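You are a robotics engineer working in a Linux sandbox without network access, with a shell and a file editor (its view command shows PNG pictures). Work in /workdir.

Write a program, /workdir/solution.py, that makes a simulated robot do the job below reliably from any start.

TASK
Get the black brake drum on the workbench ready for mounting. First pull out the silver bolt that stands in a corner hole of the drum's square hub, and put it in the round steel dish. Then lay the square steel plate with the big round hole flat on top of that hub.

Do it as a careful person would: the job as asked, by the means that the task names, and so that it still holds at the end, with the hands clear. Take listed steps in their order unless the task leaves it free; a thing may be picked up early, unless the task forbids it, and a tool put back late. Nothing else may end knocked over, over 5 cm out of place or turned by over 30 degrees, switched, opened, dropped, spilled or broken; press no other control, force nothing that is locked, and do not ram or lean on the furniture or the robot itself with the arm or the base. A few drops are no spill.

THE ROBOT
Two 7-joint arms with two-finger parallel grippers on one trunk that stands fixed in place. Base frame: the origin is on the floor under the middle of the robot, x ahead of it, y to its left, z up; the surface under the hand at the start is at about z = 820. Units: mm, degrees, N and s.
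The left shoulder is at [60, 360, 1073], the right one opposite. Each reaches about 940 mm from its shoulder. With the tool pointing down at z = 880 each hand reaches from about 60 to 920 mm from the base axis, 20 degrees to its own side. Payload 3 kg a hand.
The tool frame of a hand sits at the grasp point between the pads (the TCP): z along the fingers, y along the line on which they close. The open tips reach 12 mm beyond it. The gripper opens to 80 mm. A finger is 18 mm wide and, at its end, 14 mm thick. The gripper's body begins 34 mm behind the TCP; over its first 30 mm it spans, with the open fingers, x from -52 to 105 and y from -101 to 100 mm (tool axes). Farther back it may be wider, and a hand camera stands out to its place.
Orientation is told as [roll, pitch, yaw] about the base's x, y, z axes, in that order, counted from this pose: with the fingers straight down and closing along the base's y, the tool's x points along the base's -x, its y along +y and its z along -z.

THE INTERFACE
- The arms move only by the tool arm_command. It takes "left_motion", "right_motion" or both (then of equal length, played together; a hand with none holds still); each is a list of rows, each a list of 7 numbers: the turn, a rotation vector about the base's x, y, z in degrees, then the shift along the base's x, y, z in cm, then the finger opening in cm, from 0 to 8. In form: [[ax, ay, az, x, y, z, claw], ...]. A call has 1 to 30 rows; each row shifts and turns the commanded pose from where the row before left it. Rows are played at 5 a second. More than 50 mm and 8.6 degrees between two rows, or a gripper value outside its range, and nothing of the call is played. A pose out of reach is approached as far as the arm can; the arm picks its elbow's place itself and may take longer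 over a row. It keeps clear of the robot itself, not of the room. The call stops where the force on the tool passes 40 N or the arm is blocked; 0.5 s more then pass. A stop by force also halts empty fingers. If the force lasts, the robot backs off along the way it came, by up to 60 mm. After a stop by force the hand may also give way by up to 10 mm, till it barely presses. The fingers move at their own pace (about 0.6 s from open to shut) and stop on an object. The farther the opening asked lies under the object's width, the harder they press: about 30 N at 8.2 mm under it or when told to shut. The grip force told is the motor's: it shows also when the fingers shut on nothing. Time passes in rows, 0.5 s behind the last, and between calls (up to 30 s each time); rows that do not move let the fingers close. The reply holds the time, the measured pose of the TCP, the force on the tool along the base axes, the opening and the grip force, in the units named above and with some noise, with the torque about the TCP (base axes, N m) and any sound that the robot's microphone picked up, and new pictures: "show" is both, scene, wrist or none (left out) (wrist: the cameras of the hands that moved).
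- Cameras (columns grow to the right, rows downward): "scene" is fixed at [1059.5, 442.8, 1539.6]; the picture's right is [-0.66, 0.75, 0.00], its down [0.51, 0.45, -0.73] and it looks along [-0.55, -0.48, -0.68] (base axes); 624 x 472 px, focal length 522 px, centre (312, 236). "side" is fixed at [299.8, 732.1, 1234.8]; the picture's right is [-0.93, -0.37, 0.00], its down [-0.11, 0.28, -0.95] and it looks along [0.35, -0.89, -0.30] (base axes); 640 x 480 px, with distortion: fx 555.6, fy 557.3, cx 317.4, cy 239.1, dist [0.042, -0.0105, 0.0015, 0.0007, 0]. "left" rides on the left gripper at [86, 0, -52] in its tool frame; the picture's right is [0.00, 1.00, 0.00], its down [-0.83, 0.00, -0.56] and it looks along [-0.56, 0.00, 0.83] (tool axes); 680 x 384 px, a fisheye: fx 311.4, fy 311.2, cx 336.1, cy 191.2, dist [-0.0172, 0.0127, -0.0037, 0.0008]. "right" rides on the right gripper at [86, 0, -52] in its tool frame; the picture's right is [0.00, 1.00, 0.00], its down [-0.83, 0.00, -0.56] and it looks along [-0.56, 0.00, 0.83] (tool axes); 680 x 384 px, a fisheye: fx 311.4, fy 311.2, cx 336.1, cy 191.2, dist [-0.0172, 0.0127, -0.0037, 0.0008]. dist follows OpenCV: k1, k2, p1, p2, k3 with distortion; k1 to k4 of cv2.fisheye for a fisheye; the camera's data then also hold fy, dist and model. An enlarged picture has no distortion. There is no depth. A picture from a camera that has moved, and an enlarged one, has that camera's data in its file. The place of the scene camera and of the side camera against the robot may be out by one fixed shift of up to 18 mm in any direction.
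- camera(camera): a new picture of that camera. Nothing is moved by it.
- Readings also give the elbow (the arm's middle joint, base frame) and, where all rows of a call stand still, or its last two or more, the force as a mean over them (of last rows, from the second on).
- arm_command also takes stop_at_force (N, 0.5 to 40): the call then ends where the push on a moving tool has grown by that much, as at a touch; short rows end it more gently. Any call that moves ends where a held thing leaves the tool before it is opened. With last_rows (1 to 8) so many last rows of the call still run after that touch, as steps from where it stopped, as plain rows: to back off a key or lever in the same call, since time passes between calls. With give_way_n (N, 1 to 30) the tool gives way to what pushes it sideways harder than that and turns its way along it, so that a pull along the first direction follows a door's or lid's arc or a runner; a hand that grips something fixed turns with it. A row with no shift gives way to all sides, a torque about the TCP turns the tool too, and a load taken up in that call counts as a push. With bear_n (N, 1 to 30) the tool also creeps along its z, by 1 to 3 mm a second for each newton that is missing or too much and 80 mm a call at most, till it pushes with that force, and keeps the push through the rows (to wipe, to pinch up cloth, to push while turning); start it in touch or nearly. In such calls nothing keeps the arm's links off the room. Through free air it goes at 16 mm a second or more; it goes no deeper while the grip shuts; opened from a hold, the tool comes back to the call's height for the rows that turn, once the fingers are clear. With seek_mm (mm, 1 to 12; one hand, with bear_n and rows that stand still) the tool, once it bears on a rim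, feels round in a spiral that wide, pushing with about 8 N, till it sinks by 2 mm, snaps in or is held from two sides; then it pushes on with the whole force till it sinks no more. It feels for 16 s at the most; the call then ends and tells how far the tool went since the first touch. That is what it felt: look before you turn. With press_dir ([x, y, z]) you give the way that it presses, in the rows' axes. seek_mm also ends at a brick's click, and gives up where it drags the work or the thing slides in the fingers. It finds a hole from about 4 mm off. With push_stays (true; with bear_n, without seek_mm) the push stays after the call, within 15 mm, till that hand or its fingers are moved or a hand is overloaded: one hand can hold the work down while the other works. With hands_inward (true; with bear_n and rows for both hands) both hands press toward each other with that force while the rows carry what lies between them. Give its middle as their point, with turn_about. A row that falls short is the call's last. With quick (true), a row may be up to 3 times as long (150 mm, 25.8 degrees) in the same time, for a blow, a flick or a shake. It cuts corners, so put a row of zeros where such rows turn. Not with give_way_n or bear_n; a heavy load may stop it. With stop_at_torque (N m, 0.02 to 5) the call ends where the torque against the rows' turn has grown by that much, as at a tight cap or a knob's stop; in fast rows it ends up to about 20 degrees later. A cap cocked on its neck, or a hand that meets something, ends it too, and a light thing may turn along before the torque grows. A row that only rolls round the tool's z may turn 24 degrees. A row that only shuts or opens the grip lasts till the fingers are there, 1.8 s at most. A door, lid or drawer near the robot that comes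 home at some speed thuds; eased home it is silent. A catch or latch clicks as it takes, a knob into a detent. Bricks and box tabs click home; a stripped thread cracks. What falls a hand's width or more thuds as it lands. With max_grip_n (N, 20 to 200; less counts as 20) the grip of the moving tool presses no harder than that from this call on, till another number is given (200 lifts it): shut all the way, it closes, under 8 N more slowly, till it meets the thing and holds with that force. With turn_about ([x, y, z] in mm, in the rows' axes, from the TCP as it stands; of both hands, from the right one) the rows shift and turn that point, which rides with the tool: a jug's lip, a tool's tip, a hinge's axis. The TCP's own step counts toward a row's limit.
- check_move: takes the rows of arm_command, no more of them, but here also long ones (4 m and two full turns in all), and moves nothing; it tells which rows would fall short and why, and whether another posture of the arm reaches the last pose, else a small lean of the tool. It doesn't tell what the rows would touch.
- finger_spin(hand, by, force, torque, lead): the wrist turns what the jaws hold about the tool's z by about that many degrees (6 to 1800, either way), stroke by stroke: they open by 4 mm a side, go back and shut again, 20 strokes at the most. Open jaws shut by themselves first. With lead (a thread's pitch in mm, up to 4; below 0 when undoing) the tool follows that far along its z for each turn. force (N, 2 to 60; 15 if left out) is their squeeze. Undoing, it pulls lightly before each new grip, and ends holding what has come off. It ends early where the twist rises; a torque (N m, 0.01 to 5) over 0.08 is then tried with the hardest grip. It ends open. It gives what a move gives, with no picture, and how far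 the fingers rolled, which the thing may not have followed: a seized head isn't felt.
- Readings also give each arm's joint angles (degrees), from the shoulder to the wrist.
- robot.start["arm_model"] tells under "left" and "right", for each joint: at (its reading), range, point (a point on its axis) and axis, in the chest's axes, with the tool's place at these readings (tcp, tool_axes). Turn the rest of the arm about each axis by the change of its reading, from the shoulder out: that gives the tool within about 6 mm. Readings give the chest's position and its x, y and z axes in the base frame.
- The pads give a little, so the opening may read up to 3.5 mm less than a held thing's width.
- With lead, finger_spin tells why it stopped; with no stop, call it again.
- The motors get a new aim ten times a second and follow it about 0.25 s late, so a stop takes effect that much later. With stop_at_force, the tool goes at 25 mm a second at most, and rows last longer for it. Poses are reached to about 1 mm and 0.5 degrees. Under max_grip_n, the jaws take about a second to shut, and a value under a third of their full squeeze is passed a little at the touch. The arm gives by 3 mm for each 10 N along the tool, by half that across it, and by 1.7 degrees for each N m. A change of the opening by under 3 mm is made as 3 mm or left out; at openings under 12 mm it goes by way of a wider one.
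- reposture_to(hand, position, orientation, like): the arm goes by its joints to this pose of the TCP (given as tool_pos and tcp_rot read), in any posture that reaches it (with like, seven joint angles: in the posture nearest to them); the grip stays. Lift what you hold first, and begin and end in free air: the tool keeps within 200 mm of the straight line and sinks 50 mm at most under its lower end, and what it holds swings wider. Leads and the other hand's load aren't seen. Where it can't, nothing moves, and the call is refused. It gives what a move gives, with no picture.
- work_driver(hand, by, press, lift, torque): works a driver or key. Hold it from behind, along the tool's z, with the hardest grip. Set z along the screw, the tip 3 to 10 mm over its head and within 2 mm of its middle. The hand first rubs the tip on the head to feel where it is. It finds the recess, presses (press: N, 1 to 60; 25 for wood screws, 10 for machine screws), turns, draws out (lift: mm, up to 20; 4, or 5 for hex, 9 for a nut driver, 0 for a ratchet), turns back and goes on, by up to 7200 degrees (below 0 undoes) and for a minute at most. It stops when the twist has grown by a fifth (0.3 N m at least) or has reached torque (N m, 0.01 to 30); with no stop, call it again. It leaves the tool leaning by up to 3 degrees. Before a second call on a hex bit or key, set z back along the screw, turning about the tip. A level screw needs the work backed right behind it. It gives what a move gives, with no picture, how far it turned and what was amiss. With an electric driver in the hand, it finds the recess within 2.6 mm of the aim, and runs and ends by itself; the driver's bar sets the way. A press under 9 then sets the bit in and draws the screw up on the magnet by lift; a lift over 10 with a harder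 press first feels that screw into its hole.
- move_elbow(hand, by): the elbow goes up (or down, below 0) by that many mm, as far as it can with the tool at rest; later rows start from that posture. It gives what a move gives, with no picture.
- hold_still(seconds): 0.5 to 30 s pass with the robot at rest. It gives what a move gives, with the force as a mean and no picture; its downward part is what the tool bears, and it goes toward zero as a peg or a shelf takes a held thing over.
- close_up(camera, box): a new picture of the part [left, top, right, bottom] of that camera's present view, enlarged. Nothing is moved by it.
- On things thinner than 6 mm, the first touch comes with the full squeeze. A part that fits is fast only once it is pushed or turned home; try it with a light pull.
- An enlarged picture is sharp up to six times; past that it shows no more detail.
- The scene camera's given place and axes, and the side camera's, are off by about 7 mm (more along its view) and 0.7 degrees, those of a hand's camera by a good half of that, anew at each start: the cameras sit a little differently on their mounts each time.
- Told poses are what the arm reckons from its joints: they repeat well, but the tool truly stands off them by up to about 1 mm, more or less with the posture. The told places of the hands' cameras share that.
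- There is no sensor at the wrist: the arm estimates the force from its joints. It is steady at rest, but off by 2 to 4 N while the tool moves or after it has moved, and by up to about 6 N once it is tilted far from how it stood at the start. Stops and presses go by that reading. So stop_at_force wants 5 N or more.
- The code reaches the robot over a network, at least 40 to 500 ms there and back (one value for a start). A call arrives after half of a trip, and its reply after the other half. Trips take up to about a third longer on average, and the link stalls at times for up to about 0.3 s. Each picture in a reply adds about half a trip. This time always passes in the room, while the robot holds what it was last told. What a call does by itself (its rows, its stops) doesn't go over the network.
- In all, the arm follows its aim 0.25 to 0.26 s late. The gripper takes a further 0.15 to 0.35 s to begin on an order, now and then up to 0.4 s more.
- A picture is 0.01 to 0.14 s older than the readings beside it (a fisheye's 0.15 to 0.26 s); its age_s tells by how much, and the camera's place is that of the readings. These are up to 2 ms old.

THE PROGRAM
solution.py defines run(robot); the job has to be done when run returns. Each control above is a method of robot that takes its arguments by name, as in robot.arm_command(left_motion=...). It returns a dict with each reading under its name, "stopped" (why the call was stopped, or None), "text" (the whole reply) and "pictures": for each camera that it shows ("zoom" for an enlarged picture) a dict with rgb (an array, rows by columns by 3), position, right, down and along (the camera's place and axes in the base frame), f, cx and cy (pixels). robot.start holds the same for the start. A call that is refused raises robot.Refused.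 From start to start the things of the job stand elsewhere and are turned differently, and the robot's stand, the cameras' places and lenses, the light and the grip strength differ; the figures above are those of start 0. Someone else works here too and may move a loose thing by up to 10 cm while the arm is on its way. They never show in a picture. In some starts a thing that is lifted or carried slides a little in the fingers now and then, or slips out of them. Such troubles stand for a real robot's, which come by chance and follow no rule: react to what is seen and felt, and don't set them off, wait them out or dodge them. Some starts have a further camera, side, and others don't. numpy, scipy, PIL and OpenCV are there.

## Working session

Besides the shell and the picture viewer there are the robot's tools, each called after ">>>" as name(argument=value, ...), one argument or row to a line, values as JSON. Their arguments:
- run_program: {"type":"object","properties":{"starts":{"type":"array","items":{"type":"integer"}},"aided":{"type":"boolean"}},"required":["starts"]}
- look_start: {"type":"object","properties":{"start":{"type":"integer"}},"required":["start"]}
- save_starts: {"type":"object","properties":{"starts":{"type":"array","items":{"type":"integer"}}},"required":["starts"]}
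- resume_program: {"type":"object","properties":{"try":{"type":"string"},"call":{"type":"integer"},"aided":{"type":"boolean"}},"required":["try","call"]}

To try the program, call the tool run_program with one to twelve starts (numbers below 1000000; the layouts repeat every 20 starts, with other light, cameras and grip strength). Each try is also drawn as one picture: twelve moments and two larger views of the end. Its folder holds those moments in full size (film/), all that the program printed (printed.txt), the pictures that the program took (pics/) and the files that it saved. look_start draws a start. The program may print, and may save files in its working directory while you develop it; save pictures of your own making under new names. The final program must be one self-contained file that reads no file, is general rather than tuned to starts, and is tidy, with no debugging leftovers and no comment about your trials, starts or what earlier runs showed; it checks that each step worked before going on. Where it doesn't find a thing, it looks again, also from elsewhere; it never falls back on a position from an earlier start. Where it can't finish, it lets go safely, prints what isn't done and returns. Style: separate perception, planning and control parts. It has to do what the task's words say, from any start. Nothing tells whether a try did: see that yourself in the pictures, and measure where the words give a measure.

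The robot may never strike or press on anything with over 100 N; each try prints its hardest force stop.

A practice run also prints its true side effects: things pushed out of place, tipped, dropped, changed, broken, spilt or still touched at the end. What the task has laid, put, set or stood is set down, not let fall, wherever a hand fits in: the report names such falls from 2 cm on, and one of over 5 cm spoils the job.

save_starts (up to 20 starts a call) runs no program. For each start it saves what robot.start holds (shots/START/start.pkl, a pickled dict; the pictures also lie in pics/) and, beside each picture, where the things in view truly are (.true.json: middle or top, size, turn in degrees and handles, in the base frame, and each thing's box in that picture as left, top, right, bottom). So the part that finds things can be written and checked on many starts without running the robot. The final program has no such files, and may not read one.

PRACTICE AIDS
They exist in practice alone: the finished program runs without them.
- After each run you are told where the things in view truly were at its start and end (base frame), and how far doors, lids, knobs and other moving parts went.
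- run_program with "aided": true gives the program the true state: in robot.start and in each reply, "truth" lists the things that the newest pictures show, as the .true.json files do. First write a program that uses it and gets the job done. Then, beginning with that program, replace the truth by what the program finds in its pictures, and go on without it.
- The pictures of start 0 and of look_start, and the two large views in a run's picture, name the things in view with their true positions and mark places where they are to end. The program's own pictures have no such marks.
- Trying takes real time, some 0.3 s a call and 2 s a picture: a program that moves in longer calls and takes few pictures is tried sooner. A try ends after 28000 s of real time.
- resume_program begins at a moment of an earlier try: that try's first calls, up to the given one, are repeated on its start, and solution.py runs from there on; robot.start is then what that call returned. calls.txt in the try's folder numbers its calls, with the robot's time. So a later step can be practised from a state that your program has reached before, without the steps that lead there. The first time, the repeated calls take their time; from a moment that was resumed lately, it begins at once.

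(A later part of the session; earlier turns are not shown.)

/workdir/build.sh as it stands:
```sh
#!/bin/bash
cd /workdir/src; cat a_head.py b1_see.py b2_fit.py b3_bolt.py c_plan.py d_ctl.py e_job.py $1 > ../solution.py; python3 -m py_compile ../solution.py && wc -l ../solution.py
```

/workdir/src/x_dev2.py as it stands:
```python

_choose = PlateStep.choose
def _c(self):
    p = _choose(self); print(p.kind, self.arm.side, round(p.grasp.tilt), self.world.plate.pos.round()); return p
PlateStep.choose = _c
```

```bash
cd /workdir && sed -n 803,886p solution.py; echo ......; sed -n 1180,1480p solution.py
```

```text
    def lookouts(self):
        """High poses from which the hand camera, one after another, sees all that the arm can reach."""
        for swing, tilt in itertools.product((0, -40, 40), (-10, 20)):
            yield Pose(self.shoulder + 520 * heading(swing) + 70 * UP, swing, tilt)

    def waiting_pose(self, camera):
        """Where the hand waits: out of the way of the other arm, and of the sight of the bench from that camera."""
        def hidden_share(pose):
            hand = np.linspace(pose.pos, pose.raised(WRIST_BACK + LINK_RADIUS).pos, 6) - camera
            return np.mean(np.linalg.norm(np.cross(sights[:, None], hand), axis=2).min(axis=1) < 100)

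        sights = box_points(range(300, 951, 50), range(-600, 601, 50), (BENCH_Z,)) - camera
        sights /= np.linalg.norm(sights, axis=1, keepdims=True)
        swings = np.array([25.0, 45.0, 65.0, 85.0]) * (1 if self.side == "left" else -1)
        return min((Pose(self.shoulder + 310 * heading(swing) + 150 * UP, swing) for swing in swings),
                   key=lambda pose: hidden_share(pose) + abs(pose.yaw) / 1000)


def ranked(options):
    """The plans of (cost, plan) pairs, cheapest first, without the impossible ones."""
    return [plan for cost, plan in sorted(options, key=lambda option: option[0]) if np.isfinite(cost)]


def look_poses(reach, world, target, winding=0.0, height=110.0, angle=30.0):
    """Poses, with about the given winding, whose camera sees the target at about that angle from the tool's z."""
    options = []
    for off, tilt, back in itertools.product(range(-60, 61, 15), (0, -12, -24, 15), (-45, -20, 0, 40, 80, 130)):
        yaw = reach.direction(target) + winding + off
        pose = Pose(target + height * UP - back * heading(yaw), yaw, tilt)
        while world.gap(pose.to_base(np.vstack([HAND_POINTS, finger_points(80)])), CLUTTER_TOP) < 35:
            pose = pose.raised(15)
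        sight = target - pose.to_base(CAMERA_PLACE)
        slant = np.degrees(np.arctan2(sight @ heading(yaw), -sight[2]))
        cost = abs(off) / 30 + abs(tilt) / 30 + abs(slant + tilt - angle) / 10 + abs(slant) / 40
        hidden = world.gap(target - np.linspace(0.1, 0.7, 13)[:, None] * sight, 0, DRUM_IN_DETAIL, True) < 0
        options.append((cost + reach.strain(pose) + 4 * hidden, pose))
    return ranked(options)


def bolt_grasps(reach, world, head):
    """(cost, pose) of grasps of the bolt's head, whose top is at `head`, with room left to unscrew it.

    A lowered camera lets the bolt be laid down flatter later.
    """
    for yaw, tilt in itertools.product(reach.yaws(head, 10), (-25, -20, -10, 0, 10, 20, 30)):
        pose = Pose(head + heading(yaw) * (TIP_LENGTH - 4) * np.sin(np.radians(tilt)), yaw, tilt)
        pose = pose.at_height(head[2] - BOLT_HEAD + 1.5 - 0.03 * abs(tilt) + pose.tip_drop)
        undone = pose.raised(THREAD_START).swung(head, UNSCREW)
        boss_gap = block_gap(world.drum.to_own(pose.to_base(finger_points(BOLT_OPENING))), BOSS).min()
        cost = reach.strain(pose, pose.raised(HOVER), undone, undone.raised(HOVER))
        if boss_gap > 4 and np.isfinite(cost):
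            cost += reach.crowding(pose, world) + reach.crowding(undone, world)
            yield cost + abs(tilt + 20) / 25 + max(0, 1 - boss_gap / 12), pose


def stands_in_hole(bolt, head):
    """Whether the bolt stands in the hole in which its top would be at `head`; its thread may hold it higher."""
    top = bolt.above(BOLT_LENGTH / 2)
    return span(top, head) < 5 and -5 < top[2] - head[2] < THREAD_START + 5 and bolt.lean < 25


@dataclass(frozen=True)
class Grasp(Pose):
    """A pose of the tool, and the opening with which the fingers come down to it."""
    opening: float = 0.0


def bolt_between_pads(bolt, pose):
    """How pads at that pose would meet a loose bolt: a cost, the height of the touch, and its span along their line."""
    local = bolt.seen_from(pose)
    way = local.axes[:, 2]
    along, radius = BOLT_RINGS.T
    x, y, _ = (local.pos + along[:, None] * way).T
    ahead, aside = (radius * np.sqrt(max(1 - part ** 2, 0)) for part in way[:2])
    on_pads, near = abs(x) < FINGER_HALF_WIDTH - 1, abs(x) - ahead < FINGER_HALF_WIDTH + 2
    if not on_pads.any():
        return np.inf, 0.0, (0.0, 0.0)
    ring = np.argmax(on_pads * (radius - abs(x) / 20))
    cost = min(3 * abs(way[1]), 13 - 12 * abs(way[1])) + abs(x[ring]) / 8 + abs(along[ring]) / 25
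    cost += 0.5 * (radius[near].max() > radius[ring])
    return cost, bolt.above(along[ring])[2], ((y - aside)[near].min(), (y + aside)[near].max())


......

    def to_base(self, points):
        return self.pos + np.asarray(points) @ self.axes.T

    @property
    def width(self):
        return float(self.reading[self.side + "_width"])

    @property
    def force(self):
        return np.array(self.reading[self.side + "_wrist_force"], float)

    def measured(self, about_yaw):
        """The pose that the readings tell, with the winding nearest to that yaw."""
        _, tilt, yaw = self.reading[self.side + "_tcp_rot"]
        return Pose(self.pos, about_yaw + wrap(yaw - about_yaw), tilt)

    def can_pass(self, waypoints):
        """Asks the robot whether the tool can go through the waypoints from where it is."""
        poses = [self.aim]
        for goal in waypoints:
            start = poses[-1]
            count = int(abs(goal.yaw - start.yaw) / 60) + 1
            poses += [start.towards(goal, (k + 1) / count) for k in range(count)]
        try:
            reply = self.robot.check_move(**{self.side + "_motion": rows_through(poses, self.opening)})
        except self.robot.Refused:
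            return False
        return "would fall short" not in reply["text"]

    def play(self, poses, **options):
        """Plays one call through the poses, and tells why it was stopped, if it was."""
        rows = rows_through([self.aim, *poses], self.opening)
        was_gripping = self.opening == 0 and self.width > EMPTY
        self.reading = self.robot.arm_command(**{self.side + "_motion": rows}, **options)
        stopped = self.reading["stopped"]
        if was_gripping:
            self.last_held_at = self.pos
        if stopped and "left the tool" in stopped:
            self.holds = None
        if stopped:
            yaw = self.reading[self.side + "_tcp_rot"][2]
            near = min([self.aim, *poses],
                       key=lambda pose: np.linalg.norm(pose.pos - self.pos) + abs(wrap(pose.yaw - yaw)))
            self.aim = self.measured(near.yaw)
        else:
            self.aim = poses[-1]
        return stopped

    def move(self, waypoints, pace=FAST):
        """Goes through the waypoints, easing in and out of each leg."""
        for goal in waypoints:
            start = self.aim
            angle = np.hypot(goal.yaw - start.yaw, goal.tilt - start.tilt)
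            length = 1.5 * max(np.linalg.norm(goal.pos - start.pos) / pace, angle / min(ROW_TURN, pace / 4))
            calls = int(np.ceil(length / ROW_LIMIT)) if length > 0.05 else 0
            for call in range(calls):
                time = np.linspace(0, 1, int(np.ceil(length / calls)) + 1)[1:]
                stopped = self.play([start.towards(goal, (call + s) / calls) for s in time * time * (3 - 2 * time)])
                if stopped:
                    raise Trouble(f"the {self.side} arm was stopped ({stopped})")
            miss = np.linalg.norm(self.pos - goal.pos)
            if miss > 8:
                self.aim = self.measured(goal.yaw)
                raise Trouble(f"the {self.side} arm fell short by {miss:.0f} mm")

    def settle(self, goal, tolerance=1.0):
        """Goes to a pose nearby, and trims away what the arm misses it by."""
        self.move([goal], SLOW)
        for _ in range(2):
            miss = goal.pos - self.pos
            if np.linalg.norm(miss) < tolerance:
                break
            self.play([self.aim.shifted(0.7 * miss)])

    def feel(self, goal, force=TOUCH_FORCE, pace=CREEP):
        """Goes gently toward a pose, and tells whether it met something on the way. A stop counts once it repeats."""
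        last_stop = None
        while True:
            start = self.aim
            count = int(np.ceil(max(np.linalg.norm(goal.pos - start.pos) / pace, abs(goal.yaw - start.yaw) / 5, 1)))
            steps = [start.towards(goal, (k + 1) / count) for k in range(count)]
            if self.play(steps[:ROW_LIMIT], stop_at_force=force):
                if last_stop is not None and np.linalg.norm(self.pos - last_stop) < 1.5:
                    return True
                last_stop = self.pos
            elif count <= ROW_LIMIT:
                return False

    def grip(self, opening):
        self.opening = opening
        self.play([self.aim])

    def rise(self, height=HOVER):
        self.move([self.aim.raised(height)], SLOW)

    def picture(self):
        return self.robot.camera(camera=self.side)["pictures"][self.side]

    def view(self):
        return self.eye.view(self.picture())


class Cell:
    """The robot at its bench: it gets the arms about, and keeps what is known of the things up to date."""

    def __init__(self, robot):
        self.robot = robot
        self.arms = [Arm(robot, side) for side in SIDES]
        self.world = World()
        self.ruled_out = []         # (part, place) where a close look did not show that part

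    def way(self, arm, goals, then=lambda goal: [], load=()):
        """Waypoints to the first of the goals that the arm can reach, and can go on from as `then` tells; or None."""
        for goal in goals[:12]:
            waypoints = route(arm.reach, self.world, arm.aim, goal, load)
            if arm.can_pass(waypoints + then(goal)):
                return waypoints
        return None

    def go(self, arm, goals, *options, **named):
        """Follows the way to one of the goals, and returns that goal."""
        waypoints = self.way(arm, goals, *options, **named)
        if waypoints is None:
            raise Trouble(f"the {arm.side} arm has no way to where it is needed")
        arm.move(waypoints, arm.pace)
        return waypoints[-1]

    def views_from(self, arm, choices):
        """Views of the hand camera: one from each list of poses in which the arm can reach any."""
        for goals in choices:
            waypoints = self.way(arm, goals)
            if waypoints:
                arm.move(waypoints, arm.pace)
                yield arm.view()

    def hover(self, arm, goals, then=lambda goal: [], load=()):
        """Goes to over the first of the goals that the arm can reach; returns that goal."""
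        def onward(above):
            return [above.raised(-HOVER), *then(above.raised(-HOVER))]

        return self.go(arm, [goal.raised(HOVER) for goal in goals], onward, load).raised(-HOVER)

    def park(self, *arms):
        for arm in arms:
            if span(arm.aim.pos, arm.reach.rest.pos) > 10:
                self.go(arm, [arm.reach.rest])

    def engage(self, arm):
        self.park(*(other for other in self.arms if other is not arm))

    def fixed_view(self, camera="scene"):
        self.park(*self.arms)
        return View.of(self.robot.camera(camera=camera)["pictures"][camera])

    def overviews(self):
        """Views of the whole bench: from the fixed cameras first, then from the hands."""
        for camera in ("scene", "side"):
            if camera in self.robot.start["pictures"]:
                yield self.fixed_view(camera)
        for arm in self.arms:
            self.engage(arm)
            yield from self.views_from(arm, ([pose] for pose in arm.reach.lookouts()))

    def seek(self, *parts):
        """Finds roughly those of the parts whose place is not known."""
        missing = [part for part in parts if getattr(self.world, part.name) is None]
        views = self.overviews()
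        while missing:
            view = next(views, None)
            if view is None:
                self.ruled_out.clear()
                raise Trouble(f"the {missing[0].name} is nowhere to be seen")
            for part in list(missing):
                avoided = [place for other, place in self.ruled_out if other is part]
                avoided += [self.world.drum] if self.world.drum is not None else []
                for place in rough_places(view, part, BENCH_Z):
                    if all(span(place.pos, other.pos) > 60 for other in avoided):
                        setattr(self.world, part.name, place)
                        missing.remove(part)
                        break

    def sight(self, arm, part):
        """Finds a part in a new picture from where the hand is. Returns that view, and how far the part has moved."""
        known = getattr(self.world, part.name)
        picture = arm.picture()
        place = arm.eye.find(picture, part, known.pos, 130)
        if place is None:
            return arm.eye.view(picture), np.inf
        place = place.turned(180) if abs(wrap(place.yaw - known.yaw)) > 90 else place
        setattr(self.world, part.name, place)
        return arm.eye.view(picture), span(place.pos, known.pos) + abs(wrap(place.yaw - known.yaw))

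    def examine(self, arm, part, windings, **framing):
        """Looks at a part from several sides, following it if it is not where it was; returns the views."""
        views = []
        for winding in (*windings, windings[0], -windings[0] + 30):
            known = getattr(self.world, part.name)
            self.go(arm, look_poses(arm.reach, self.world, known.above(part.top), winding, **framing))
            view, shift = self.sight(arm, part)
            views = [*views, view] if shift < 25 else [view] if shift < 60 else []
            if len(views) == len(windings):
                return views
        if views:
            return views
        self.ruled_out.append((part, known))
        setattr(self.world, part.name, None)
        raise Trouble(f"the {part.name} is not where it was thought to be")

    def confirm(self, arm, part):
        """Updates the place of a part from where the hand hovers; returns its small shift.

        Where too little of the part is in the picture to measure it, the piece that shows has to be in its place.
        """
        known = getattr(self.world, part.name)
        view, shift = self.sight(arm, part)
        cut_off = np.isinf(shift) and share_shown(view, part.outline, known) < 0.85
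        if shift > 10 and not (cut_off and has_stayed(view, part.rough_outline, known)):
            raise Trouble(f"the {part.name} is not seen in its place")
        return getattr(self.world, part.name).pos - known.pos

    def filled_holes(self, arm):
        """Looks at the drum, and tells which corner holes of its hub are not seen to be empty."""
        views = self.examine(arm, DRUM, (55, -55))
        return CORNER_HOLES[~np.any([open_holes(view, self.world.drum) for view in views], axis=0)]


# ======================================================================================
# The job
# ======================================================================================

ATTEMPTS = 8


class BoltStep:
    """Brings the bolt from its hole in the hub into the dish."""
    goal = "the bolt is not in the dish"

    def __init__(self, cell):
        self.cell, self.world = cell, cell.world
        self.lead = self.arm = None     # the arm that is best placed for this step, and the one at work
        self.survey = []            # (pose of the hand or None, view), from while the bolt stood in its hole
        self.loosened = False

    def attempt(self):
        self.cell.seek(DRUM, DISH)
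        self.lead = self.lead or min(self.cell.arms, key=lambda arm: max(
            span(arm.reach.shoulder, self.world.drum.pos) + 30, span(arm.reach.shoulder, self.world.dish.pos)))
        if not (self.arm and self.arm.holds):
            lost_at = (self.arm or self.lead).last_held_at
            self.use(self.lead)
            self.arm.grip(80)
            if self.loosened:
                self.retrieve(lost_at)
            else:
                self.take_from_hub()
        self.lay_in_dish()

    def use(self, arm):
        self.arm = arm
        self.cell.engage(arm)

    def take_from_hub(self):
        scene = self.cell.fixed_view()
        holes = self.cell.filled_holes(self.arm)
        if len(holes) != 1:
            raise Trouble(f"{len(holes)} holes of the hub look filled")
        head = self.world.drum.to_base((*holes[0], BOLT_TOP))
        self.take_survey(scene, head)
        self.pull(head)

    def take_survey(self, scene, head):
        """Keeps pictures of the drum and of the way to the dish, so that a dropped bolt would show as a change."""
        arm, world = self.arm, self.world
        way = world.dish.pos - world.drum.pos
        between = world.drum.pos + way / 2 + 30 * heading(bearing(way))
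        views = [(None, scene)]
        for target, winding, height in ((world.drum.above(HUB_TOP), -55, 180), (world.drum.above(HUB_TOP), 55, 180),
                                        (between, 70, 240), (between, -70, 240)):
            pose = self.cell.go(arm, look_poses(arm.reach, world, target, winding, height, 24))
            views.append((pose, arm.view()))
        world.drum = by_label([view for _, view in views[1:]], world.drum)
        standing = head + box_points((-11, 11), (-11, 11), (2, HUB_TOP - BOLT_TOP))
        self.survey = [(pose, view.without(standing) if pose else view) for pose, view in views]

    def pull(self, head):
        """Draws the bolt out of its hole; `head` is the place of its top."""
        arm, world = self.arm, self.world
        on_drum = world.drum.to_own(head)
        arm.grip(0)
        grasp = self.cell.hover(arm, ranked(bolt_grasps(arm.reach, world, head)),
                                lambda grasp: [grasp.raised(THREAD_START).swung(head, UNSCREW).raised(HOVER)])
        self.cell.confirm(arm, DRUM)
        grasp, head = grasp.shifted(world.drum.to_base(on_drum) - head), world.drum.to_base(on_drum)

        touch = touch_pose(grasp, head)
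        arm.move([touch.raised(25)], SLOW)
        touched = arm.feel(touch.raised(-OVERRUN))
        standing = arm.pos[2] - touch.pos[2]
        if not touched or not has_stayed(arm.view(), DRUM.rough_outline, world.drum):
            raise Trouble("the bolt's head was not felt where it was seen")
```

```bash
cd /workdir && sed -n 1480,1845p solution.py
```

```text
            raise Trouble("the bolt's head was not felt where it was seen")
        arm.move([grasp.raised(standing + BOLT_HEAD + 3)], SLOW)
        arm.grip(BOLT_OPENING)
        if arm.feel(grasp.raised(standing)):
            raise Trouble("the fingers met something beside the bolt")
        arm.settle(grasp.raised(standing))
        arm.grip(0)
        if not 11 < arm.width < 18.5:
            raise Trouble(f"the fingers shut to {arm.width:.0f} mm, not on the bolt's head")
        bolt = Place(head + (standing - BOLT_LENGTH / 2) * UP).seen_from(arm)
        self.loosened = True
        self.unscrew(grasp.raised(standing + (THREAD_START if standing < THREAD_START / 2 else 0)), head)
        self.lift(bolt, grasp.pos[2] + HOVER)

    def unscrew(self, at_thread, head):
        """Draws the bolt up to where its thread catches, and frees it by turning anticlockwise under a light pull."""
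        arm = self.arm
        arm.feel(at_thread, PULL_FORCE, 1.0)
        for _ in range(3):
            pulling = arm.aim.at_height(arm.pos[2] + PRELOAD)
            arm.move([pulling, pulling.swung(head, UNSCREW / 3)], SLOW)
            if not arm.feel(arm.aim.at_height(at_thread.pos[2] + 15), PULL_FORCE, 1.0):
                return
        raise Trouble("the bolt is still caught in its hole")

    def lift(self, bolt, z):
        self.arm.holds = bolt
        self.arm.move([self.arm.aim.at_height(z)], SLOW)
        self.check_hold()

    def check_hold(self):
        if self.arm.width < EMPTY:
            raise Trouble("the bolt has slipped out")

    def retrieve(self, lost_at):
        """Finds the bolt after it has left the hand, and takes it up again."""
        arm, world = self.arm, self.world
        contents = self.chart_dish()
        heads = [world.drum.to_base((*hole, BOLT_TOP)) for hole in self.cell.filled_holes(arm)]
        changes = Changes.between(self.repeat_survey(), world.relief(lost_at))
        for spot in [*(head - 12 * UP for head in heads), *changes.spots()]:
            bolt = self.inspect(spot, changes)
            for head in heads:
                if stands_in_hole(bolt, head):
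                    return self.pull(head)
            if bolt.score > BOLT_SURE:
                return self.pick_up(bolt, contents)
        raise Trouble("the dropped bolt is nowhere to be seen")

    def repeat_survey(self):
        """Takes the pictures of the survey once more; returns pairs of the earlier and the new view."""
        pairs = []
        for pose, before in self.survey[::-1]:
            if pose:
                self.cell.go(self.arm, [pose])
            pairs.append((before, self.arm.view() if pose else self.cell.fixed_view()))
        return pairs

    def inspect(self, spot, changes=None):
        """Looks at a spot from all round, and returns the likeliest place of the bolt there."""
        arm, world = self.arm, self.world
        windings = np.linspace(*WINDING[arm.side], 9)[1::2]
        views = list(self.cell.views_from(arm, (look_poses(arm.reach, world, spot, w, 90, 26) for w in windings)))
        return fit_bolt(views, spot, world.floors, changes) if len(views) > 1 else Place(spot)

    def chart_dish(self):
        view, = self.cell.examine(self.arm, DISH, (0,), **DISH_FRAMING)
        return dish_chart(view, self.world.dish)

    def choose_grasps(self, bolt, contents):
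        """Grasps of the loose bolt, best first, by the arm at work, or else by the other one, which then takes over."""
        for arm in sorted(self.cell.arms, key=lambda arm: arm is not self.arm):
            grasps = ranked(loose_grasps(arm.reach, self.world, bolt, contents))
            if grasps:
                self.use(arm)
            if self.cell.way(arm, [grasp.raised(HOVER) for grasp in grasps], lambda above: [above.raised(-HOVER)]):
                return grasps
        raise Trouble("neither hand can get at the dropped bolt")

    def straddle(self, grasps):
        """Brings the open fingers down beside the loose bolt; where something is in their way, it tries elsewhere."""
        arm = self.arm
        for tries_left in range(4)[::-1]:
            grasp = self.cell.hover(arm, grasps)
            arm.grip(grasp.opening)
            if arm.feel(grasp.raised(-2)):
                arm.play([arm.aim.raised(1.5)])
            grasps = [other for other in grasps
                      if span(other.pos, grasp.pos) > 8 or abs(wrap(other.yaw - grasp.yaw, 180)) > 40]
            if arm.pos[2] < grasp.pos[2] + 5 or not (grasps and tries_left):
                return grasp
            arm.rise()

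    def pick_up(self, bolt, contents):
        grasp = self.straddle(self.choose_grasps(bolt, contents))
        arm = self.arm
        arm.grip(0)
        if arm.width < EMPTY:
            raise Trouble("the fingers missed the bolt")
        held = bolt.seen_from(arm)
        if arm.feel(arm.aim.shifted(12 * (bolt.axes[:, 2] if bolt.lean < 55 else UP)), PULL_FORCE):
            raise Trouble("what the fingers hold does not come up")
        self.lift(held, grasp.pos[2] + HOVER)

    def lay_in_dish(self):
        arm, world = self.arm, self.world
        contents = self.chart_dish()
        laying = self.cell.hover(arm, bolt_layings(arm.reach, world, arm.holds, arm.width + RELEASE, contents))
        laying = laying.shifted(self.cell.confirm(arm, DISH))
        arm.feel(laying.raised(-4))
        self.check_hold()
        if arm.pos[2] > laying.pos[2] + 14 or not has_stayed(arm.view(), DISH.outline, world.dish):
            raise Trouble("the bolt did not get down into the dish")
        laid_at = np.append(arm.holds.carried_by(arm).pos[:2], BENCH_Z + DISH_FLOOR + FLANGE_RADIUS)
        self.let_go()
        arm.grip(80)
        bolt = self.inspect(laid_at)
        if bolt.score < BOLT_SURE or span(bolt.pos, world.dish.pos) > DISH_FLOOR_RADIUS:
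            raise Trouble("the bolt does not show where it was laid in the dish")

    def let_go(self):
        self.arm.holds = None
        self.arm.grip(self.arm.width + RELEASE)
        self.arm.rise()

    def recover(self):
        """Gets the hand clear after a trouble. It keeps the bolt if that is out of its hole."""
        arm = self.arm
        if arm is None:
            return
        arm.grip(arm.opening)
        if arm.width < EMPTY:
            arm.holds = None
        if not arm.holds and arm.opening == 0:
            arm.grip(arm.width + RELEASE)
        if arm.pos[2] < BENCH_Z + 220:
            arm.rise()

    def give_up(self):
        """Sets a bolt that is still in the hand down on the bench, in front of the drum."""
        arm = self.arm
        if arm and arm.holds:
            self.cell.hover(arm, bench_layings(arm.reach, self.world))
            if arm.feel(arm.aim.at_height(BENCH_Z)):
                self.let_go()


class PlateStep:
    """Lays the plate on the hub."""
    goal = "the plate does not lie flat on the hub"

    def __init__(self, cell):
        self.cell, self.world = cell, cell.world
        self.arm = None
        self.pick_up = None         # the pose at which the held plate was taken
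        self.unfit_spots = []       # where the plate could not be set down
        self.mounted = False

    def attempt(self):
        for _ in range(4):
            if self.mounted:
                return self.check()
            self.cell.seek(DRUM, PLATE)
            plan = self.choose()
            {"mount": self.mount, "lift": self.shift, "slide": self.slide, "drag": self.drag}[plan.kind](plan)
        raise Trouble("the plate could not be brought within reach of the hub")

    def chart_bench(self):
        """Charts the bare bench from the scene camera, set right by the drum, whose place a hand has measured."""
        world, view = self.world, self.cell.fixed_view()
        plate, drum = rough_place_near(view, PLATE, world.plate), rough_place_near(view, DRUM, world.drum)
        if plate:
            chart = bench_chart(view, plate)
            shift = world.drum.pos - drum.pos if drum else world.plate.pos - plate.pos
            world.bench = Chart(chart.grid + shift, chart.taken)
        if world.bench:
            world.bench = world.bench.blocked([world.dish.pos, *self.unfit_spots], DISH_RADIUS)

    def choose(self):
        """Plans the next move of the plate, looks at it with the arm that is to make it, and goes over it."""
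        cell, world = self.cell, self.world
        self.chart_bench()
        reaches = [arm.reach for arm in cell.arms]
        for arm in dict.fromkeys(cell.arms[reaches.index(reach)] for reach in handiest(reaches, world)):
            self.arm = arm
            cell.engage(arm)
            arm.grip(80)
            sees_drum = bool(ranked(mounts(arm.reach, world)))
            if sees_drum and len(cell.filled_holes(arm)):
                raise Trouble("the hub is not bare")
            cell.examine(arm, PLATE, (0,) if sees_drum else (55, -55))
            arm.grip(0)
            plans = [plan for plan in transfers(reaches, world) if plan.reach is arm.reach]
            for plan in [plan for plan in plans if sees_drum or plan.kind != "mount"][:15]:
                there = route(arm.reach, world, arm.aim, plan.grasp.raised(HOVER))
                lifted = plan.kind in ("mount", "lift")
                onward = route(arm.reach, world, there[-1], plan.laying.raised(OVER_BOSS)) if lifted else []
                if arm.can_pass([*there, plan.grasp, *onward, plan.laying]):
                    arm.move(there)
                    return replace(plan, grasp=plan.grasp.shifted(cell.confirm(arm, PLATE)))
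        raise Trouble("neither arm has a way to move the plate")

    def enter(self, grasp):
        """Puts the shut fingers into the plate's hole, down to the bench. Returns the grasp, set right by what
        was seen and felt."""
        arm, world = self.arm, self.world
        arm.move([grasp.raised(25)], SLOW)
        lift = PLATE_THICK - spread_depth(grasp.tilt)
        touched = arm.feel(grasp.raised(-lift - OVERRUN))
        plate = sight_held_plate(arm.view(), world.plate)
        if not touched or plate is None or arm.pos[2] > grasp.pos[2] + 4:
            raise Trouble("the fingers did not get into the plate's hole")
        grasp = grasp.shifted((plate.pos - world.plate.pos) * (1, 1, 0)).at_height(arm.pos[2] - 0.6 + lift)
        world.plate = plate.laid_at(BENCH_Z)
        return grasp

    def slide(self, plan):
        """Slides the plate along the bench, with the shut fingers in its hole."""
        arm = self.arm
        grasp = self.enter(plan.grasp).at_height(arm.pos[2] + 2)
        arm.move([grasp], SLOW)
        stuck = arm.feel(plan.laying.at_height(grasp.pos[2]), SLIDE_FORCE, 5.0)
        self.world.plate = replace(self.world.plate, pos=self.world.plate.pos + (arm.pos - grasp.pos) * (1, 1, 0))
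        arm.move([arm.aim.shifted(4 * heading(bearing(grasp.pos - arm.pos)))], SLOW)
        arm.rise()
        if stuck:
            raise Trouble("the plate met something on the bench")

    def drag(self, plan):
        """Draws the plate along the bench, with the finger tips pressed on it."""
        arm = self.arm
        arm.move([plan.grasp.raised(15)], SLOW)
        if not arm.feel(plan.grasp.raised(-OVERRUN)):
            raise Trouble("the plate was not felt where it was seen")
        start, shift = arm.aim, (plan.laying.pos - plan.grasp.pos) * (1, 1, 0)
        arm.play([start.shifted(shift * share) for share in (0, 0, 0, 0, *np.linspace(0, 1, 22))],
                 bear_n=DRAG_FORCE, press_dir=[0, 0, -1])
        arm.play([arm.aim.raised(OVERRUN)])
        arm.aim = arm.measured(start.yaw)
        self.world.plate = replace(self.world.plate, pos=self.world.plate.pos + shift)
        arm.rise()

    def lift(self, plan):
        """Lifts the plate on the fingers, spread in its hole."""
        arm = self.arm
        self.pick_up = self.enter(plan.grasp)
        arm.settle(self.pick_up)
        arm.grip(SPREAD)
        if not self.has_hold():
            raise Trouble("the fingers found no hold in the plate's hole")
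        arm.holds = self.world.plate.seen_from(arm)
        arm.rise()
        self.check_hold(arm.view())

    def has_hold(self):
        return self.arm.width < SPREAD - 3

    def check_hold(self, view):
        """Sees how the plate hangs on the fingers, and returns the space that it takes up."""
        arm = self.arm
        plate = sight_held_plate(view, arm.holds.carried_by(arm))
        if plate is None or not self.has_hold():
            raise Trouble("the plate is not seen in the hand")
        arm.holds = plate.seen_from(arm)
        return plate.to_base(PLATE_HULL)

    def shift(self, plan):
        self.lift(plan)
        self.set_down(plan.laying)

    def set_down(self, laying):
        arm = self.arm
        self.cell.hover(arm, [laying], load=[arm.holds.to_base(PLATE_HULL)])
        if not arm.feel(laying.raised(-OVERRUN), SEAT_FORCE) or arm.pos[2] > laying.pos[2] + 12:
            self.unfit_spots.append(laying.pos)
            raise Trouble("the plate did not come down on the bench")
        self.world.plate = arm.holds.carried_by(arm).laid_at(BENCH_Z)
        self.let_go()

    def mount(self, plan):
        def over_boss():
            return min((pose for _, pose in hub_layings(arm.reach, world, arm.holds, arm.aim)),
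                       key=lambda pose: abs(pose.yaw - plan.laying.yaw))

        def check_drum():
            view = arm.view()
            if not has_stayed(view.without(self.check_hold(view)), DRUM_EDGE, world.drum):
                raise Trouble("the drum has moved")

        arm, world = self.arm, self.world
        self.lift(plan)
        self.cell.go(arm, [over_boss().raised(OVER_BOSS)], load=[arm.holds.to_base(PLATE_HULL)])
        check_drum()
        laying = over_boss()
        arm.settle(laying.raised(6))
        if not arm.feel(laying.raised(-PLATE_THICK / 2 - OVERRUN), SEAT_FORCE):
            raise Trouble("the plate did not come down on the boss")
        check_drum()
        self.let_go()
        self.mounted = True

    def let_go(self):
        """Shuts the fingers and draws them out of the hole; spreading them again shows that the plate has stayed."""
        arm = self.arm
        arm.play([arm.aim.raised(1.5)])
        arm.grip(0)
        arm.rise(OVER_BOSS)
        arm.grip(SPREAD)
        if self.has_hold():
            raise Trouble("the plate has not come off the fingers")
        arm.holds = None
        arm.rise()

    def check(self):
        """Sees that the plate lies flat on the hub, round the boss. If it is not on the hub, it has to be sought."""
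        arm, world = self.arm, self.world
        seat = world.drum.above(HUB_TOP)
        arm.grip(80)
        on_hub = False
        for view in self.cell.views_from(arm, (look_poses(arm.reach, world, seat, w) for w in (0, 55, -55))):
            plate, _ = locate(view, PLATE.outline, seat, 30, (0, 6, 12), lean=5.0)
            if plate.score > SURE and plate.lean < 2.5 and span(plate.pos, seat) < 5 and plate.pos[2] < seat[2] + 4:
                return
            on_hub = on_hub or plate.score > SURE
        if not on_hub:
            self.mounted, world.plate = False, None
        raise Trouble("the plate is not seen flat on the hub")

    def recover(self):
        """Gets the hand clear after a trouble. A plate that is still in it goes back to where it was taken."""
        arm = self.arm
        if arm is None:
            return
        if arm.holds and not self.has_hold():
            arm.holds = self.world.plate = None
        if arm.holds:
            self.set_down(self.pick_up)
        elif arm.pos[2] < BENCH_Z + 220:
            arm.rise()

    give_up = recover


def carry_out(step, refusal):
    """Tries a step until it has worked; if it will not, lets go safely. Tells whether it is done."""
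    for action in (step.attempt, step.recover) * ATTEMPTS + (step.give_up,):
        try:
            action()
            if action == step.attempt:
                return True
        except (Trouble, refusal) as trouble:
            print(f"Trouble: {trouble}.")
    return False


def run(robot):
    cell = Cell(robot)
    steps = [BoltStep(cell), PlateStep(cell)]
    while steps and carry_out(steps[0], robot.Refused):
        steps.pop(0)
    for step in steps:
        print(f"Not done: {step.goal}.")
    try:
        cell.park(*cell.arms)
    except (Trouble, robot.Refused) as trouble:
        print(f"The hands are not parked: {trouble}.")
```

```bash
cd /workdir && cut -c1-170 runs/042_start103/calls.txt | sed -n 40,135p; ls runs/042_start103/pics | grep png | tr '\n' ' '
```

```text
40 57.6 s arm_command
41 58.6 s arm_command
42 61.2 s arm_command
43 64.6 s arm_command
44 66.0 s arm_command
45 66.2 s check_move
46 71.6 s arm_command
47 71.7 s camera
48 72.8 s check_move
49 77.7 s arm_command
50 82.5 s arm_command
51 82.6 s camera
52 84.3 s arm_command
53 89.8 s arm_command
54 90.6 s arm_command
55 91.8 s arm_command
56 93.8 s arm_command
57 95.5 s arm_command
58 95.7 s check_move
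59 99.7 s arm_command
60 103.7 s arm_command
61 103.8 s camera
62 104.2 s check_move
63 108.0 s arm_command
64 108.1 s camera
65 108.6 s check_move
66 113.4 s arm_command
67 113.6 s camera
68 113.9 s check_move
69 116.2 s arm_command
70 116.3 s camera
71 116.4 s check_move
72 122.5 s arm_command
73 122.6 s camera
74 122.8 s check_move
75 125.2 s arm_command
76 125.3 s camera
77 125.5 s check_move
78 130.3 s arm_command
79 130.4 s camera
80 130.6 s check_move
81 135.8 s arm_command
82 135.9 s camera
83 136.7 s check_move
84 140.6 s arm_command
85 140.7 s camera
86 140.9 s check_move
87 144.6 s arm_command
88 144.7 s camera
89 144.9 s check_move
90 148.6 s arm_command
91 148.7 s camera
92 149.0 s check_move
93 152.6 s arm_command
94 152.7 s camera
95 183.6 s arm_command
96 185.6 s arm_command
97 186.4 s arm_command
98 186.6 s check_move
99 190.4 s arm_command
100 194.2 s arm_command
101 194.3 s camera
102 194.7 s check_move
103 198.6 s arm_command
104 198.7 s camera
105 199.1 s check_move
106 203.9 s arm_command
107 204.0 s camera
108 204.4 s check_move
109 206.6 s arm_command
110 206.7 s camera
111 206.9 s check_move
112 212.9 s arm_command
113 213.0 s camera
114 213.2 s check_move
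115 215.5 s arm_command
116 215.6 s camera
117 215.8 s check_move
118 220.6 s arm_command
119 220.7 s camera
120 220.9 s check_move
121 226.1 s arm_command
122 226.2 s camera
123 226.9 s check_move
124 230.7 s arm_command
125 230.8 s camera
126 231.0 s check_move
127 234.6 s arm_command
128 234.7 s camera
129 235.0 s check_move
130 238.6 s arm_command
131 238.7 s camera
132 239.0 s check_move
133 242.6 s arm_command
134 242.7 s camera
135 265.8 s check_move
000_left.png 000_right.png 000_scene.png 000_side.png 006_scene.png 008_scene.png 012_right.png 016_right.png 019_right.png 023_right.png 026_right.png 030_right.png 034_right.png 040_right.png 058_right.png 063_right.png 077_right.png 080_right.png 084_right.png 087_right.png 091_right.png 094_right.png 098_right.png 101_scene.png 104_right.png 108_right.png 111_right.png 115_right.png 124_right.png 127_right.png 130_right.png 134_right.png 137_right.png 140_right.png 144_right.png 147_scene.png 150_right.png 153_right.png 157_right.png 160_right.png 186_right.png 189_right.png 193_right.png 196_right.png 199_right.png 202_right.png 206_right.png 209_scene.png 212_right.png 215_right.png 218_right.png 221_right.png 229_right.png 242_right.png 260_right.png 273_right.png 290_right.png 303_right.png 321_right.png 334_right.png 
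```

```bash
cd /workdir && cp solution.py v5_solution.py && cat src/x_dev.py && cat lg.py && cat ed.py && ./build.sh "x_dev2.py x_dev.py"
```

```text
import pickle, traceback, builtins
_real_run = run
_eyes = []
_eye_init = Eye.__init__
def _init(s): _eye_init(s); _eyes.append(s)
Eye.__init__ = _init
class _Proxy:
    def __init__(s, robot): s._r, s.log, s.Refused, s.start = robot, [], robot.Refused, robot.start; s.t=0; s.add('start', {}, robot.start)
    def add(s, name, kw, r):
        r = dict(r); s.t = r.get('time', s.t); r['mounts'] = dict(zip(SIDES, [e.state[:6].copy() for e in _eyes]))
        r['pictures'] = {c: {**p, 'rgb': cv2.imencode('.png', p['rgb'])[1]} for c, p in r.get('pictures', {}).items()}
        s.log.append((name, kw, r))
    def __getattr__(s, name):
        f = getattr(s._r, name)
        def call(**kw):
            try: r = f(**kw)
            except s.Refused as e: s.log.append((name, kw, 'REFUSED %s' % e)); builtins.print('REFUSED', name, e); raise
            s.add(name, kw, r); return r
        return call
def run(robot):
    global print
    p = _Proxy(robot)
    print = lambda *a: builtins.print('[%d %.0fs]' % (len(p.log) - 1, p.t), *(str(x).replace('; the commanded pose is now the measured one', '').replace('. ', ' ') for x in a))
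    try: _real_run(p)
    except Exception: builtins.print(traceback.format_exc()[-300:])
    finally: pickle.dump(p.log, open('log.pkl', 'wb'))
import pickle,sys,glob,cv2,numpy as np
def load(run):
    L=pickle.load(open(glob.glob(f'runs/*{run}/log.pkl')[-1],'rb')); return L
def pic(r,c=None):
    p=dict(r['pictures'][c] if c else list(r['pictures'].values())[0]); p['rgb']=cv2.imdecode(p['rgb'],1); return p
def tr(r,key):
    T=r.get('truth') or []; T=T['things'] if isinstance(T,dict) else T
    t=[t for t in T if key in t['name']]; return (t[0]['centre'],t[0]['yaw'],t[0]['tilt']) if t else None
def show(L,a,b):
    for i,(n,kw,r) in list(enumerate(L))[a:b]:
        if isinstance(r,str): print(i,n,r[:150]); continue
        if n=='camera': print(i,'CAM',kw['camera'],*[f'{k}={tr(r,k)}'.replace('.0','').replace(' ','') for k in('silver','plate','drum') if tr(r,k)]); continue
        if n=='check_move': print(i,'check','SHORT' if 'would fall short' in r['text'] else 'ok'); continue
        s=[k[:-7] for k in kw if k.endswith('_motion')]
        if not s: print(i,n); continue
        s=s[0]; print(i,'%.0fs'%r['time'],s[0],len(kw[s+'_motion']),'F%s'%kw.get('stop_at_force',''),np.round(r[s+'_tool_pos'],1).tolist(),np.round(r[s+'_tcp_rot']).astype(int).tolist(),'f',np.round(r[s+'_wrist_force']).astype(int).tolist(),'w',r[s+'_width'],(r['stopped'] or '')[:110])
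if __name__=='__main__':
    L=load(sys.argv[1]); a,b=(int(x) for x in sys.argv[2:4]); show(L,a,b)
    if len(sys.argv)>4:
        from mont import mont
        I=[i for i in range(a,min(b,len(L))) if L[i][0]=='camera'][-int(sys.argv[4]):]
        mont([pic(L[i][2])['rgb'][...,::-1] for i in I],2 if len(I)<5 else 3,'v/m.png',0.8,I)
def sub(f,a,b):
    s=open('/workdir/src/'+f).read(); assert s.count(a)==1,(f,a,s.count(a)); open('/workdir/src/'+f,'w').write(s.replace(a,b))
def between(f,a,b,new):
    """replace from the start of marker a up to (not including) marker b"""
    s=open('/workdir/src/'+f).read(); assert s.count(a)==1,(f,a,s.count(a)); i=s.index(a); j=s.index(b,i+1) if b else len(s)
    open('/workdir/src/'+f,'w').write(s[:i]+new+s[j:])
1878 ../solution.py
```

>>> run_program(
  starts=[103,118,102],
  aided=true,
)

```text
start 103: the program ran to its end; ended at 181 s after 116 calls; force stops 1, the hardest at 40 N; side effects: none; picture: runs/043_start103/film.png
truly, at the start (base frame, mm): silver flange bolt middle [725.0, 99.0, 939.0], turned 41.0 degrees; steel parts dish middle [610.0, -292.0, 841.0], turned 102.0 degrees; steel setting plate middle [892.0, 365.0, 825.0], turned -91.0 degrees; right brake drum middle [676.0, 105.0, 888.0], turned 41.0 degrees; nut middle [633.0, -269.0, 838.0], turned 137.0 degrees; nut middle [598.0, -293.0, 838.0], turned 167.0 degrees; nut middle [633.0, -314.0, 838.0], turned 107.0 degrees; washer middle [581.0, -265.0, 835.0], turned 97.0 degrees; washer middle [586.0, -323.0, 835.0], turned 97.0 degrees; crumpled paper ball middle [742.0, -461.0, 846.0], turned -135.0 degrees
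truly, at the end (base frame, mm): silver flange bolt middle [634.0, -291.0, 842.0], turned 50.0 degrees; steel parts dish middle [610.0, -292.0, 841.0], turned 102.0 degrees; steel setting plate middle [676.0, 104.0, 947.0], turned -139.0 degrees; right brake drum middle [676.0, 105.0, 888.0], turned 41.0 degrees
[88 137s] mount left -15 [891 365 820.]

start 118: the program ran to its end; ended at 421 s after 224 calls; force stops 1, the hardest at 40 N; side effects: none; picture: runs/043_start118/film.png
truly, at the start (base frame, mm): silver flange bolt middle [810.0, -192.0, 939.0], turned 163.0 degrees; steel parts dish middle [489.0, 60.0, 841.0], turned 28.0 degrees; steel setting plate middle [835.0, 247.0, 825.0], turned 113.0 degrees; right brake drum middle [830.0, -236.0, 888.0], turned 163.0 degrees; washer middle [506.0, 96.0, 835.0], turned 23.0 degrees; nut middle [484.0, 71.0, 838.0], turned 93.0 degrees; nut middle [517.0, 45.0, 838.0], turned 63.0 degrees; washer middle [452.0, 75.0, 835.0], turned 24.0 degrees; nut middle [474.0, 32.0, 838.0], turned 33.0 degrees
truly, at the end (base frame, mm): silver flange bolt middle [553.0, 48.0, 842.0], turned -155.0 degrees; steel parts dish middle [510.0, 55.0, 841.0], turned 45.0 degrees; steel setting plate middle [829.0, -236.0, 947.0], turned 163.0 degrees; right brake drum middle [830.0, -236.0, 888.0], turned 164.0 degrees
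[48 79s] Trouble: the right arm was stopped (stopped in row 5 (right hand): the held thing left the tool).
[157 297s] lift left 0 [835 246 820.]
[196 374s] mount right 0 [ 509 -144  820.]

start 102: the program ran to its end; ended at 247 s after 149 calls; force stops 0; side effects: none; picture: runs/043_start102/film.png
truly, at the start (base frame, mm): silver flange bolt middle [708.0, -89.0, 939.0], turned -135.0 degrees; steel parts dish middle [504.0, -182.0, 841.0], turned -162.0 degrees; steel setting plate middle [663.0, 197.0, 825.0], turned 66.0 degrees; right brake drum middle [757.0, -92.0, 888.0], turned -135.0 degrees; crumpled paper ball middle [706.0, -497.0, 846.0], turned -135.0 degrees; washer middle [538.0, -203.0, 835.0], turned -167.0 degrees; nut middle [507.0, -193.0, 838.0], turned -97.0 degrees; washer middle [481.0, -214.0, 835.0], turned -167.0 degrees; nut middle [524.0, -157.0, 838.0], turned -157.0 degrees
truly, at the end (base frame, mm): silver flange bolt middle [501.0, -227.0, 842.0], turned -76.0 degrees; steel parts dish middle [504.0, -182.0, 841.0], turned -162.0 degrees; steel setting plate middle [757.0, -92.0, 947.0], turned 45.0 degrees; right brake drum middle [756.0, -92.0, 888.0], turned -135.0 degrees
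[79 126s] Trouble: the hub is not bare.
[97 154s] Trouble: the plate is not seen in its place.
[117 190s] mount left 15 [747 222 820.]
```

```bash
cd /workdir && python lg.py 043_start118 40 150 | cut -c1-200
```

```text
40 62s r 1 F [808.4, -191.2, 981.7] [0, -20, -47] f [0, 0, -1] w 16.0 
41 65s r 10 F [807.1, -191.6, 981.9] [0, -20, -28] f [-1, 0, -1] w 16.0 
42 69s r 14 F10.0 [807.5, -191.4, 994.0] [0, -20, -28] f [-1, 0, -2] w 16.0 
43 70s r 4 F [807.0, -191.8, 1020.8] [0, -20, -28] f [-2, -1, -3] w 16.0 
44 check ok
45 76s r 24 F [520.0, 84.8, 968.5] [0, 0, 44] f [0, 0, -2] w 13.6 
46 CAM right silver=([516,81,937],-135,19) plate=([835,247,825],113,0) drum=([830,-236,888],164,0)
47 check ok
48 79s r 12 F [512.7, 88.5, 958.5] [0, 5, 32] f [0, -1, 0] w 0.0 stopped in row 5 (right hand): the held thing left the tool; the commanded pose is now the measured one
49 80s r 1 F [512.7, 88.5, 958.5] [0, 5, 32] f [0, -2, 0] w 0.0 
50 81s r 1 F [512.7, 88.6, 958.4] [0, 5, 32] f [1, -2, 0] w 10.9 
51 83s r 7 F [513.2, 88.4, 1013.3] [0, 5, 32] f [0, 0, -2] w 10.9 
52 85s r 1 F [513.3, 88.6, 1013.1] [0, 5, 32] f [0, 0, -2] w 79.9 
53 check ok
54 87s r 3 F [504.9, 75.1, 969.2] [0, 0, 44] f [0, 0, 0] w 79.9 
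55 CAM right silver=([531,81,842],-134,79) plate=([835,247,825],113,0) drum=([830,-236,888],164,0)
56 check ok
57 92s r 16 F [813.0, -272.6, 1051.2] [0, 0, 64] f [-2, -1, -1] w 79.9 
58 CAM right silver=([531,81,842],-134,79) plate=([835,247,825],113,0) drum=([830,-236,888],164,0)
59 check ok
60 98s r 21 F [803.5, -206.8, 1051.5] [0, 0, -46] f [0, -1, -1] w 79.9 
61 CAM right silver=([531,81,842],-134,79) plate=([835,247,825],113,0) drum=([830,-236,888],164,0)
62 check ok
63 101s r 9 F [617.1, -35.1, 1059.9] [0, 0, -43] f [-2, -1, -1] w 79.9 
64 CAM right silver=([531,81,842],-134,79) plate=([835,247,825],113,0) drum=([830,-236,888],164,0)
65 check ok
66 108s r 27 F [650.6, -101.8, 1059.7] [0, 0, 97] f [0, 1, -1] w 79.9 
67 CAM right silver=([531,81,842],-134,79) plate=([835,247,825],113,0) drum=([830,-236,888],164,0)
68 check ok
69 111s r 9 F [795.4, -308.4, 1121.4] [0, -12, 64] f [-1, -1, -2] w 79.9 
70 CAM right silver=([531,81,842],-134,79) plate=([835,247,825],113,0) drum=([830,-236,888],164,0)
71 check ok
72 116s r 21 F [775.1, -178.9, 1122.0] [0, -12, -46] f [-1, 0, -2] w 79.9 
73 CAM right silver=([531,81,842],-134,79) plate=([835,247,825],113,0) drum=([830,-236,888],164,0)
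74 check ok
75 122s r 19 F [340.5, -491.2, 1222.4] [0, 0, -25] f [0, 1, -1] w 79.9 
76 CAM scene silver=([531,81,842],-134,79) plate=([835,247,825],113,0) drum=([830,-236,888],164,0)
77 check ok
78 128s r 23 F [540.0, 87.2, 934.3] [0, 0, -25] f [-1, -2, -1] w 79.9 
79 CAM right silver=([531,81,842],-134,79) plate=([835,247,825],113,0) drum=([830,-236,888],164,0)
80 check ok
81 133s r 15 F [534.6, 111.0, 934.2] [0, 0, 51] f [-1, -1, -1] w 79.9 
82 CAM right silver=([531,81,842],-134,79) plate=([835,247,825],113,0) drum=([830,-236,888],164,0)
83 check ok
84 137s r 15 F [509.6, 110.9, 934.2] [0, 0, 128] f [0, -2, -1] w 79.9 
85 CAM right silver=([531,81,842],-134,79) plate=([835,247,825],113,0) drum=([830,-236,888],164,0)
86 check ok
87 142s r 15 F [503.5, 87.4, 934.6] [0, 0, -156] f [0, -1, -2] w 79.9 
88 CAM right silver=([531,81,842],-134,79) plate=([835,247,825],113,0) drum=([830,-236,888],164,0)
89 check ok
90 150s r 22 F [529.3, 65.1, 934.6] [0, 0, 88] f [-1, 0, -2] w 79.9 
91 155s r 22 F [556.9, 44.1, 934.6] [0, 0, -29] f [0, 1, -1] w 79.9 
92 CAM right silver=([531,81,842],-134,79) plate=([835,247,825],113,0) drum=([830,-236,888],164,0)
93 check ok
94 159s r 15 F [552.2, 67.5, 934.1] [0, 0, 47] f [-2, 0, -2] w 79.9 
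95 CAM right silver=([531,81,842],-134,79) plate=([835,247,825],113,0) drum=([830,-236,888],164,0)
96 check ok
97 164s r 15 F [527.6, 69.8, 934.7] [0, 0, 124] f [0, -1, -1] w 79.9 
98 CAM right silver=([531,81,842],-134,79) plate=([835,247,825],113,0) drum=([830,-236,888],164,0)
99 check ok
100 168s r 15 F [520.7, 46.1, 933.9] [0, 0, -160] f [0, -1, 0] w 79.9 
101 CAM right silver=([531,81,842],-134,79) plate=([835,247,825],113,0) drum=([830,-236,888],164,0)
102 check ok
103 check ok
104 192s r 2 F [525.5, 75.8, 917.2] [0, -7, -158] f [-2, -1, 0] w 79.9 
105 192s r 1 F [525.6, 76.8, 907.4] [0, -7, -158] f [-1, -1, -1] w 79.9 
106 194s r 1 F [525.7, 76.8, 907.4] [0, -7, -158] f [0, -1, 0] w 54.1 
107 200s r 28 F6.0 [526.1, 76.2, 853.0] [0, -7, -158] f [-2, -2, 4] w 53.7 
108 201s r 1 F6.0 [526.3, 76.1, 852.0] [0, -7, -158] f [-2, -2, 5] w 53.7 
109 203s r 1 F [526.2, 76.1, 849.7] [0, -7, -158] f [-1, 0, 0] w 19.0 
110 204s r 6 F10.0 [526.0, 76.4, 861.6] [0, -7, -158] f [0, 0, -3] w 19.0 
111 206s r 6 F [525.5, 76.0, 905.7] [0, -7, -158] f [0, 0, -2] w 19.0 
112 check ok
113 208s r 1 F [525.5, 76.2, 915.7] [0, -7, -158] f [0, 0, -2] w 19.0 
114 212s r 19 F [515.4, 76.8, 942.0] [0, -4, 123] f [-1, -1, -1] w 19.0 
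115 217s r 19 F [504.5, 76.2, 968.0] [0, 0, 44] f [-2, 0, -1] w 19.0 
116 CAM right silver=([487,73,962],87,84) plate=([835,247,825],113,0) drum=([830,-236,888],164,0)
117 check ok
118 222s r 16 F [523.2, 68.2, 940.4] [0, 0, 110] f [-1, -1, 0] w 19.0 
119 226s r 16 F [542.7, 61.0, 913.4] [0, 0, 177] f [-1, 0, 0] w 19.0 
120 227s r 1 F [542.9, 61.2, 903.8] [0, 0, 177] f [-3, -1, -1] w 19.0 
121 CAM right silver=([557,50,899],-140,84) plate=([835,247,825],113,0) drum=([830,-236,888],164,0)
122 234s r 28 F6.0 [542.4, 61.9, 854.0] [0, 0, 177] f [-1, 1, 0] w 19.0 stopped in row 28 (right hand): the force on the tool changed by as much as was asked; the commanded pose now 
123 235s r 5 F6.0 [542.3, 61.7, 854.0] [0, 0, 177] f [0, 1, -1] w 19.0 stopped in row 3 (right hand): the force on the tool changed by as much as was asked; the commanded pose now l
124 CAM right silver=([556,51,850],-140,87) plate=([835,247,825],113,0) drum=([830,-236,888],164,0)
125 236s r 1 F [543.3, 61.5, 854.0] [0, 0, 177] f [1, 0, -1] w 30.3 
126 238s r 7 F [542.9, 61.1, 909.5] [0, 0, 178] f [0, 0, -2] w 30.3 
127 240s r 1 F [542.9, 61.2, 909.3] [0, 0, 178] f [0, 0, -2] w 79.6 
128 check ok
129 245s r 20 F [555.0, 56.7, 921.8] [0, 0, 74] f [-1, 0, -1] w 79.6 
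130 250s r 20 F [567.6, 53.4, 935.2] [0, 0, -29] f [-1, -1, -2] w 79.6 
131 CAM right silver=([553,48,842],-155,79) plate=([835,247,825],113,0) drum=([830,-236,888],164,0)
132 check ok
133 254s r 15 F [563.8, 77.4, 934.9] [0, 0, 48] f [0, -1, -2] w 79.6 
134 CAM right silver=([553,48,842],-155,79) plate=([835,247,825],113,0) drum=([830,-236,888],164,0)
135 check ok
136 259s r 15 F [539.4, 79.4, 935.3] [0, 0, 124] f [0, 0, -1] w 79.6 
137 CAM right silver=([553,48,842],-155,79) plate=([835,247,825],113,0) drum=([830,-236,888],164,0)
138 check ok
139 263s r 15 F [532.0, 56.1, 935.1] [0, 0, -160] f [1, -1, 0] w 79.6 
140 CAM right silver=([553,48,842],-155,79) plate=([835,247,825],113,0) drum=([830,-236,888],164,0)
141 check ok
142 271s r 22 F [436.9, -217.1, 1079.3] [0, 0, 88] f [0, 0, -1] w 79.6 
143 276s r 22 F [341.1, -491.3, 1223.3] [0, 0, -25] f [1, 0, -1] w 79.6 
144 CAM scene silver=([553,48,842],-155,79) plate=([835,247,825],113,0) drum=([830,-236,888],164,0)
145 CAM scene silver=([553,48,842],-155,79) plate=([835,247,825],113,0) drum=([830,-236,888],164,0)
146 280s l 1 F [341.3, 490.8, 1222.8] [0, 0, 25] f [0, 1, 1] w 79.9 
147 check ok
148 285s l 21 F [816.5, 226.2, 939.7] [0, 0, 47] f [2, 2, 1] w 79.9 
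149 CAM left silver=([553,48,842],-155,79) plate=([835,247,825],113,0) drum=([830,-236,888],164,0)
```

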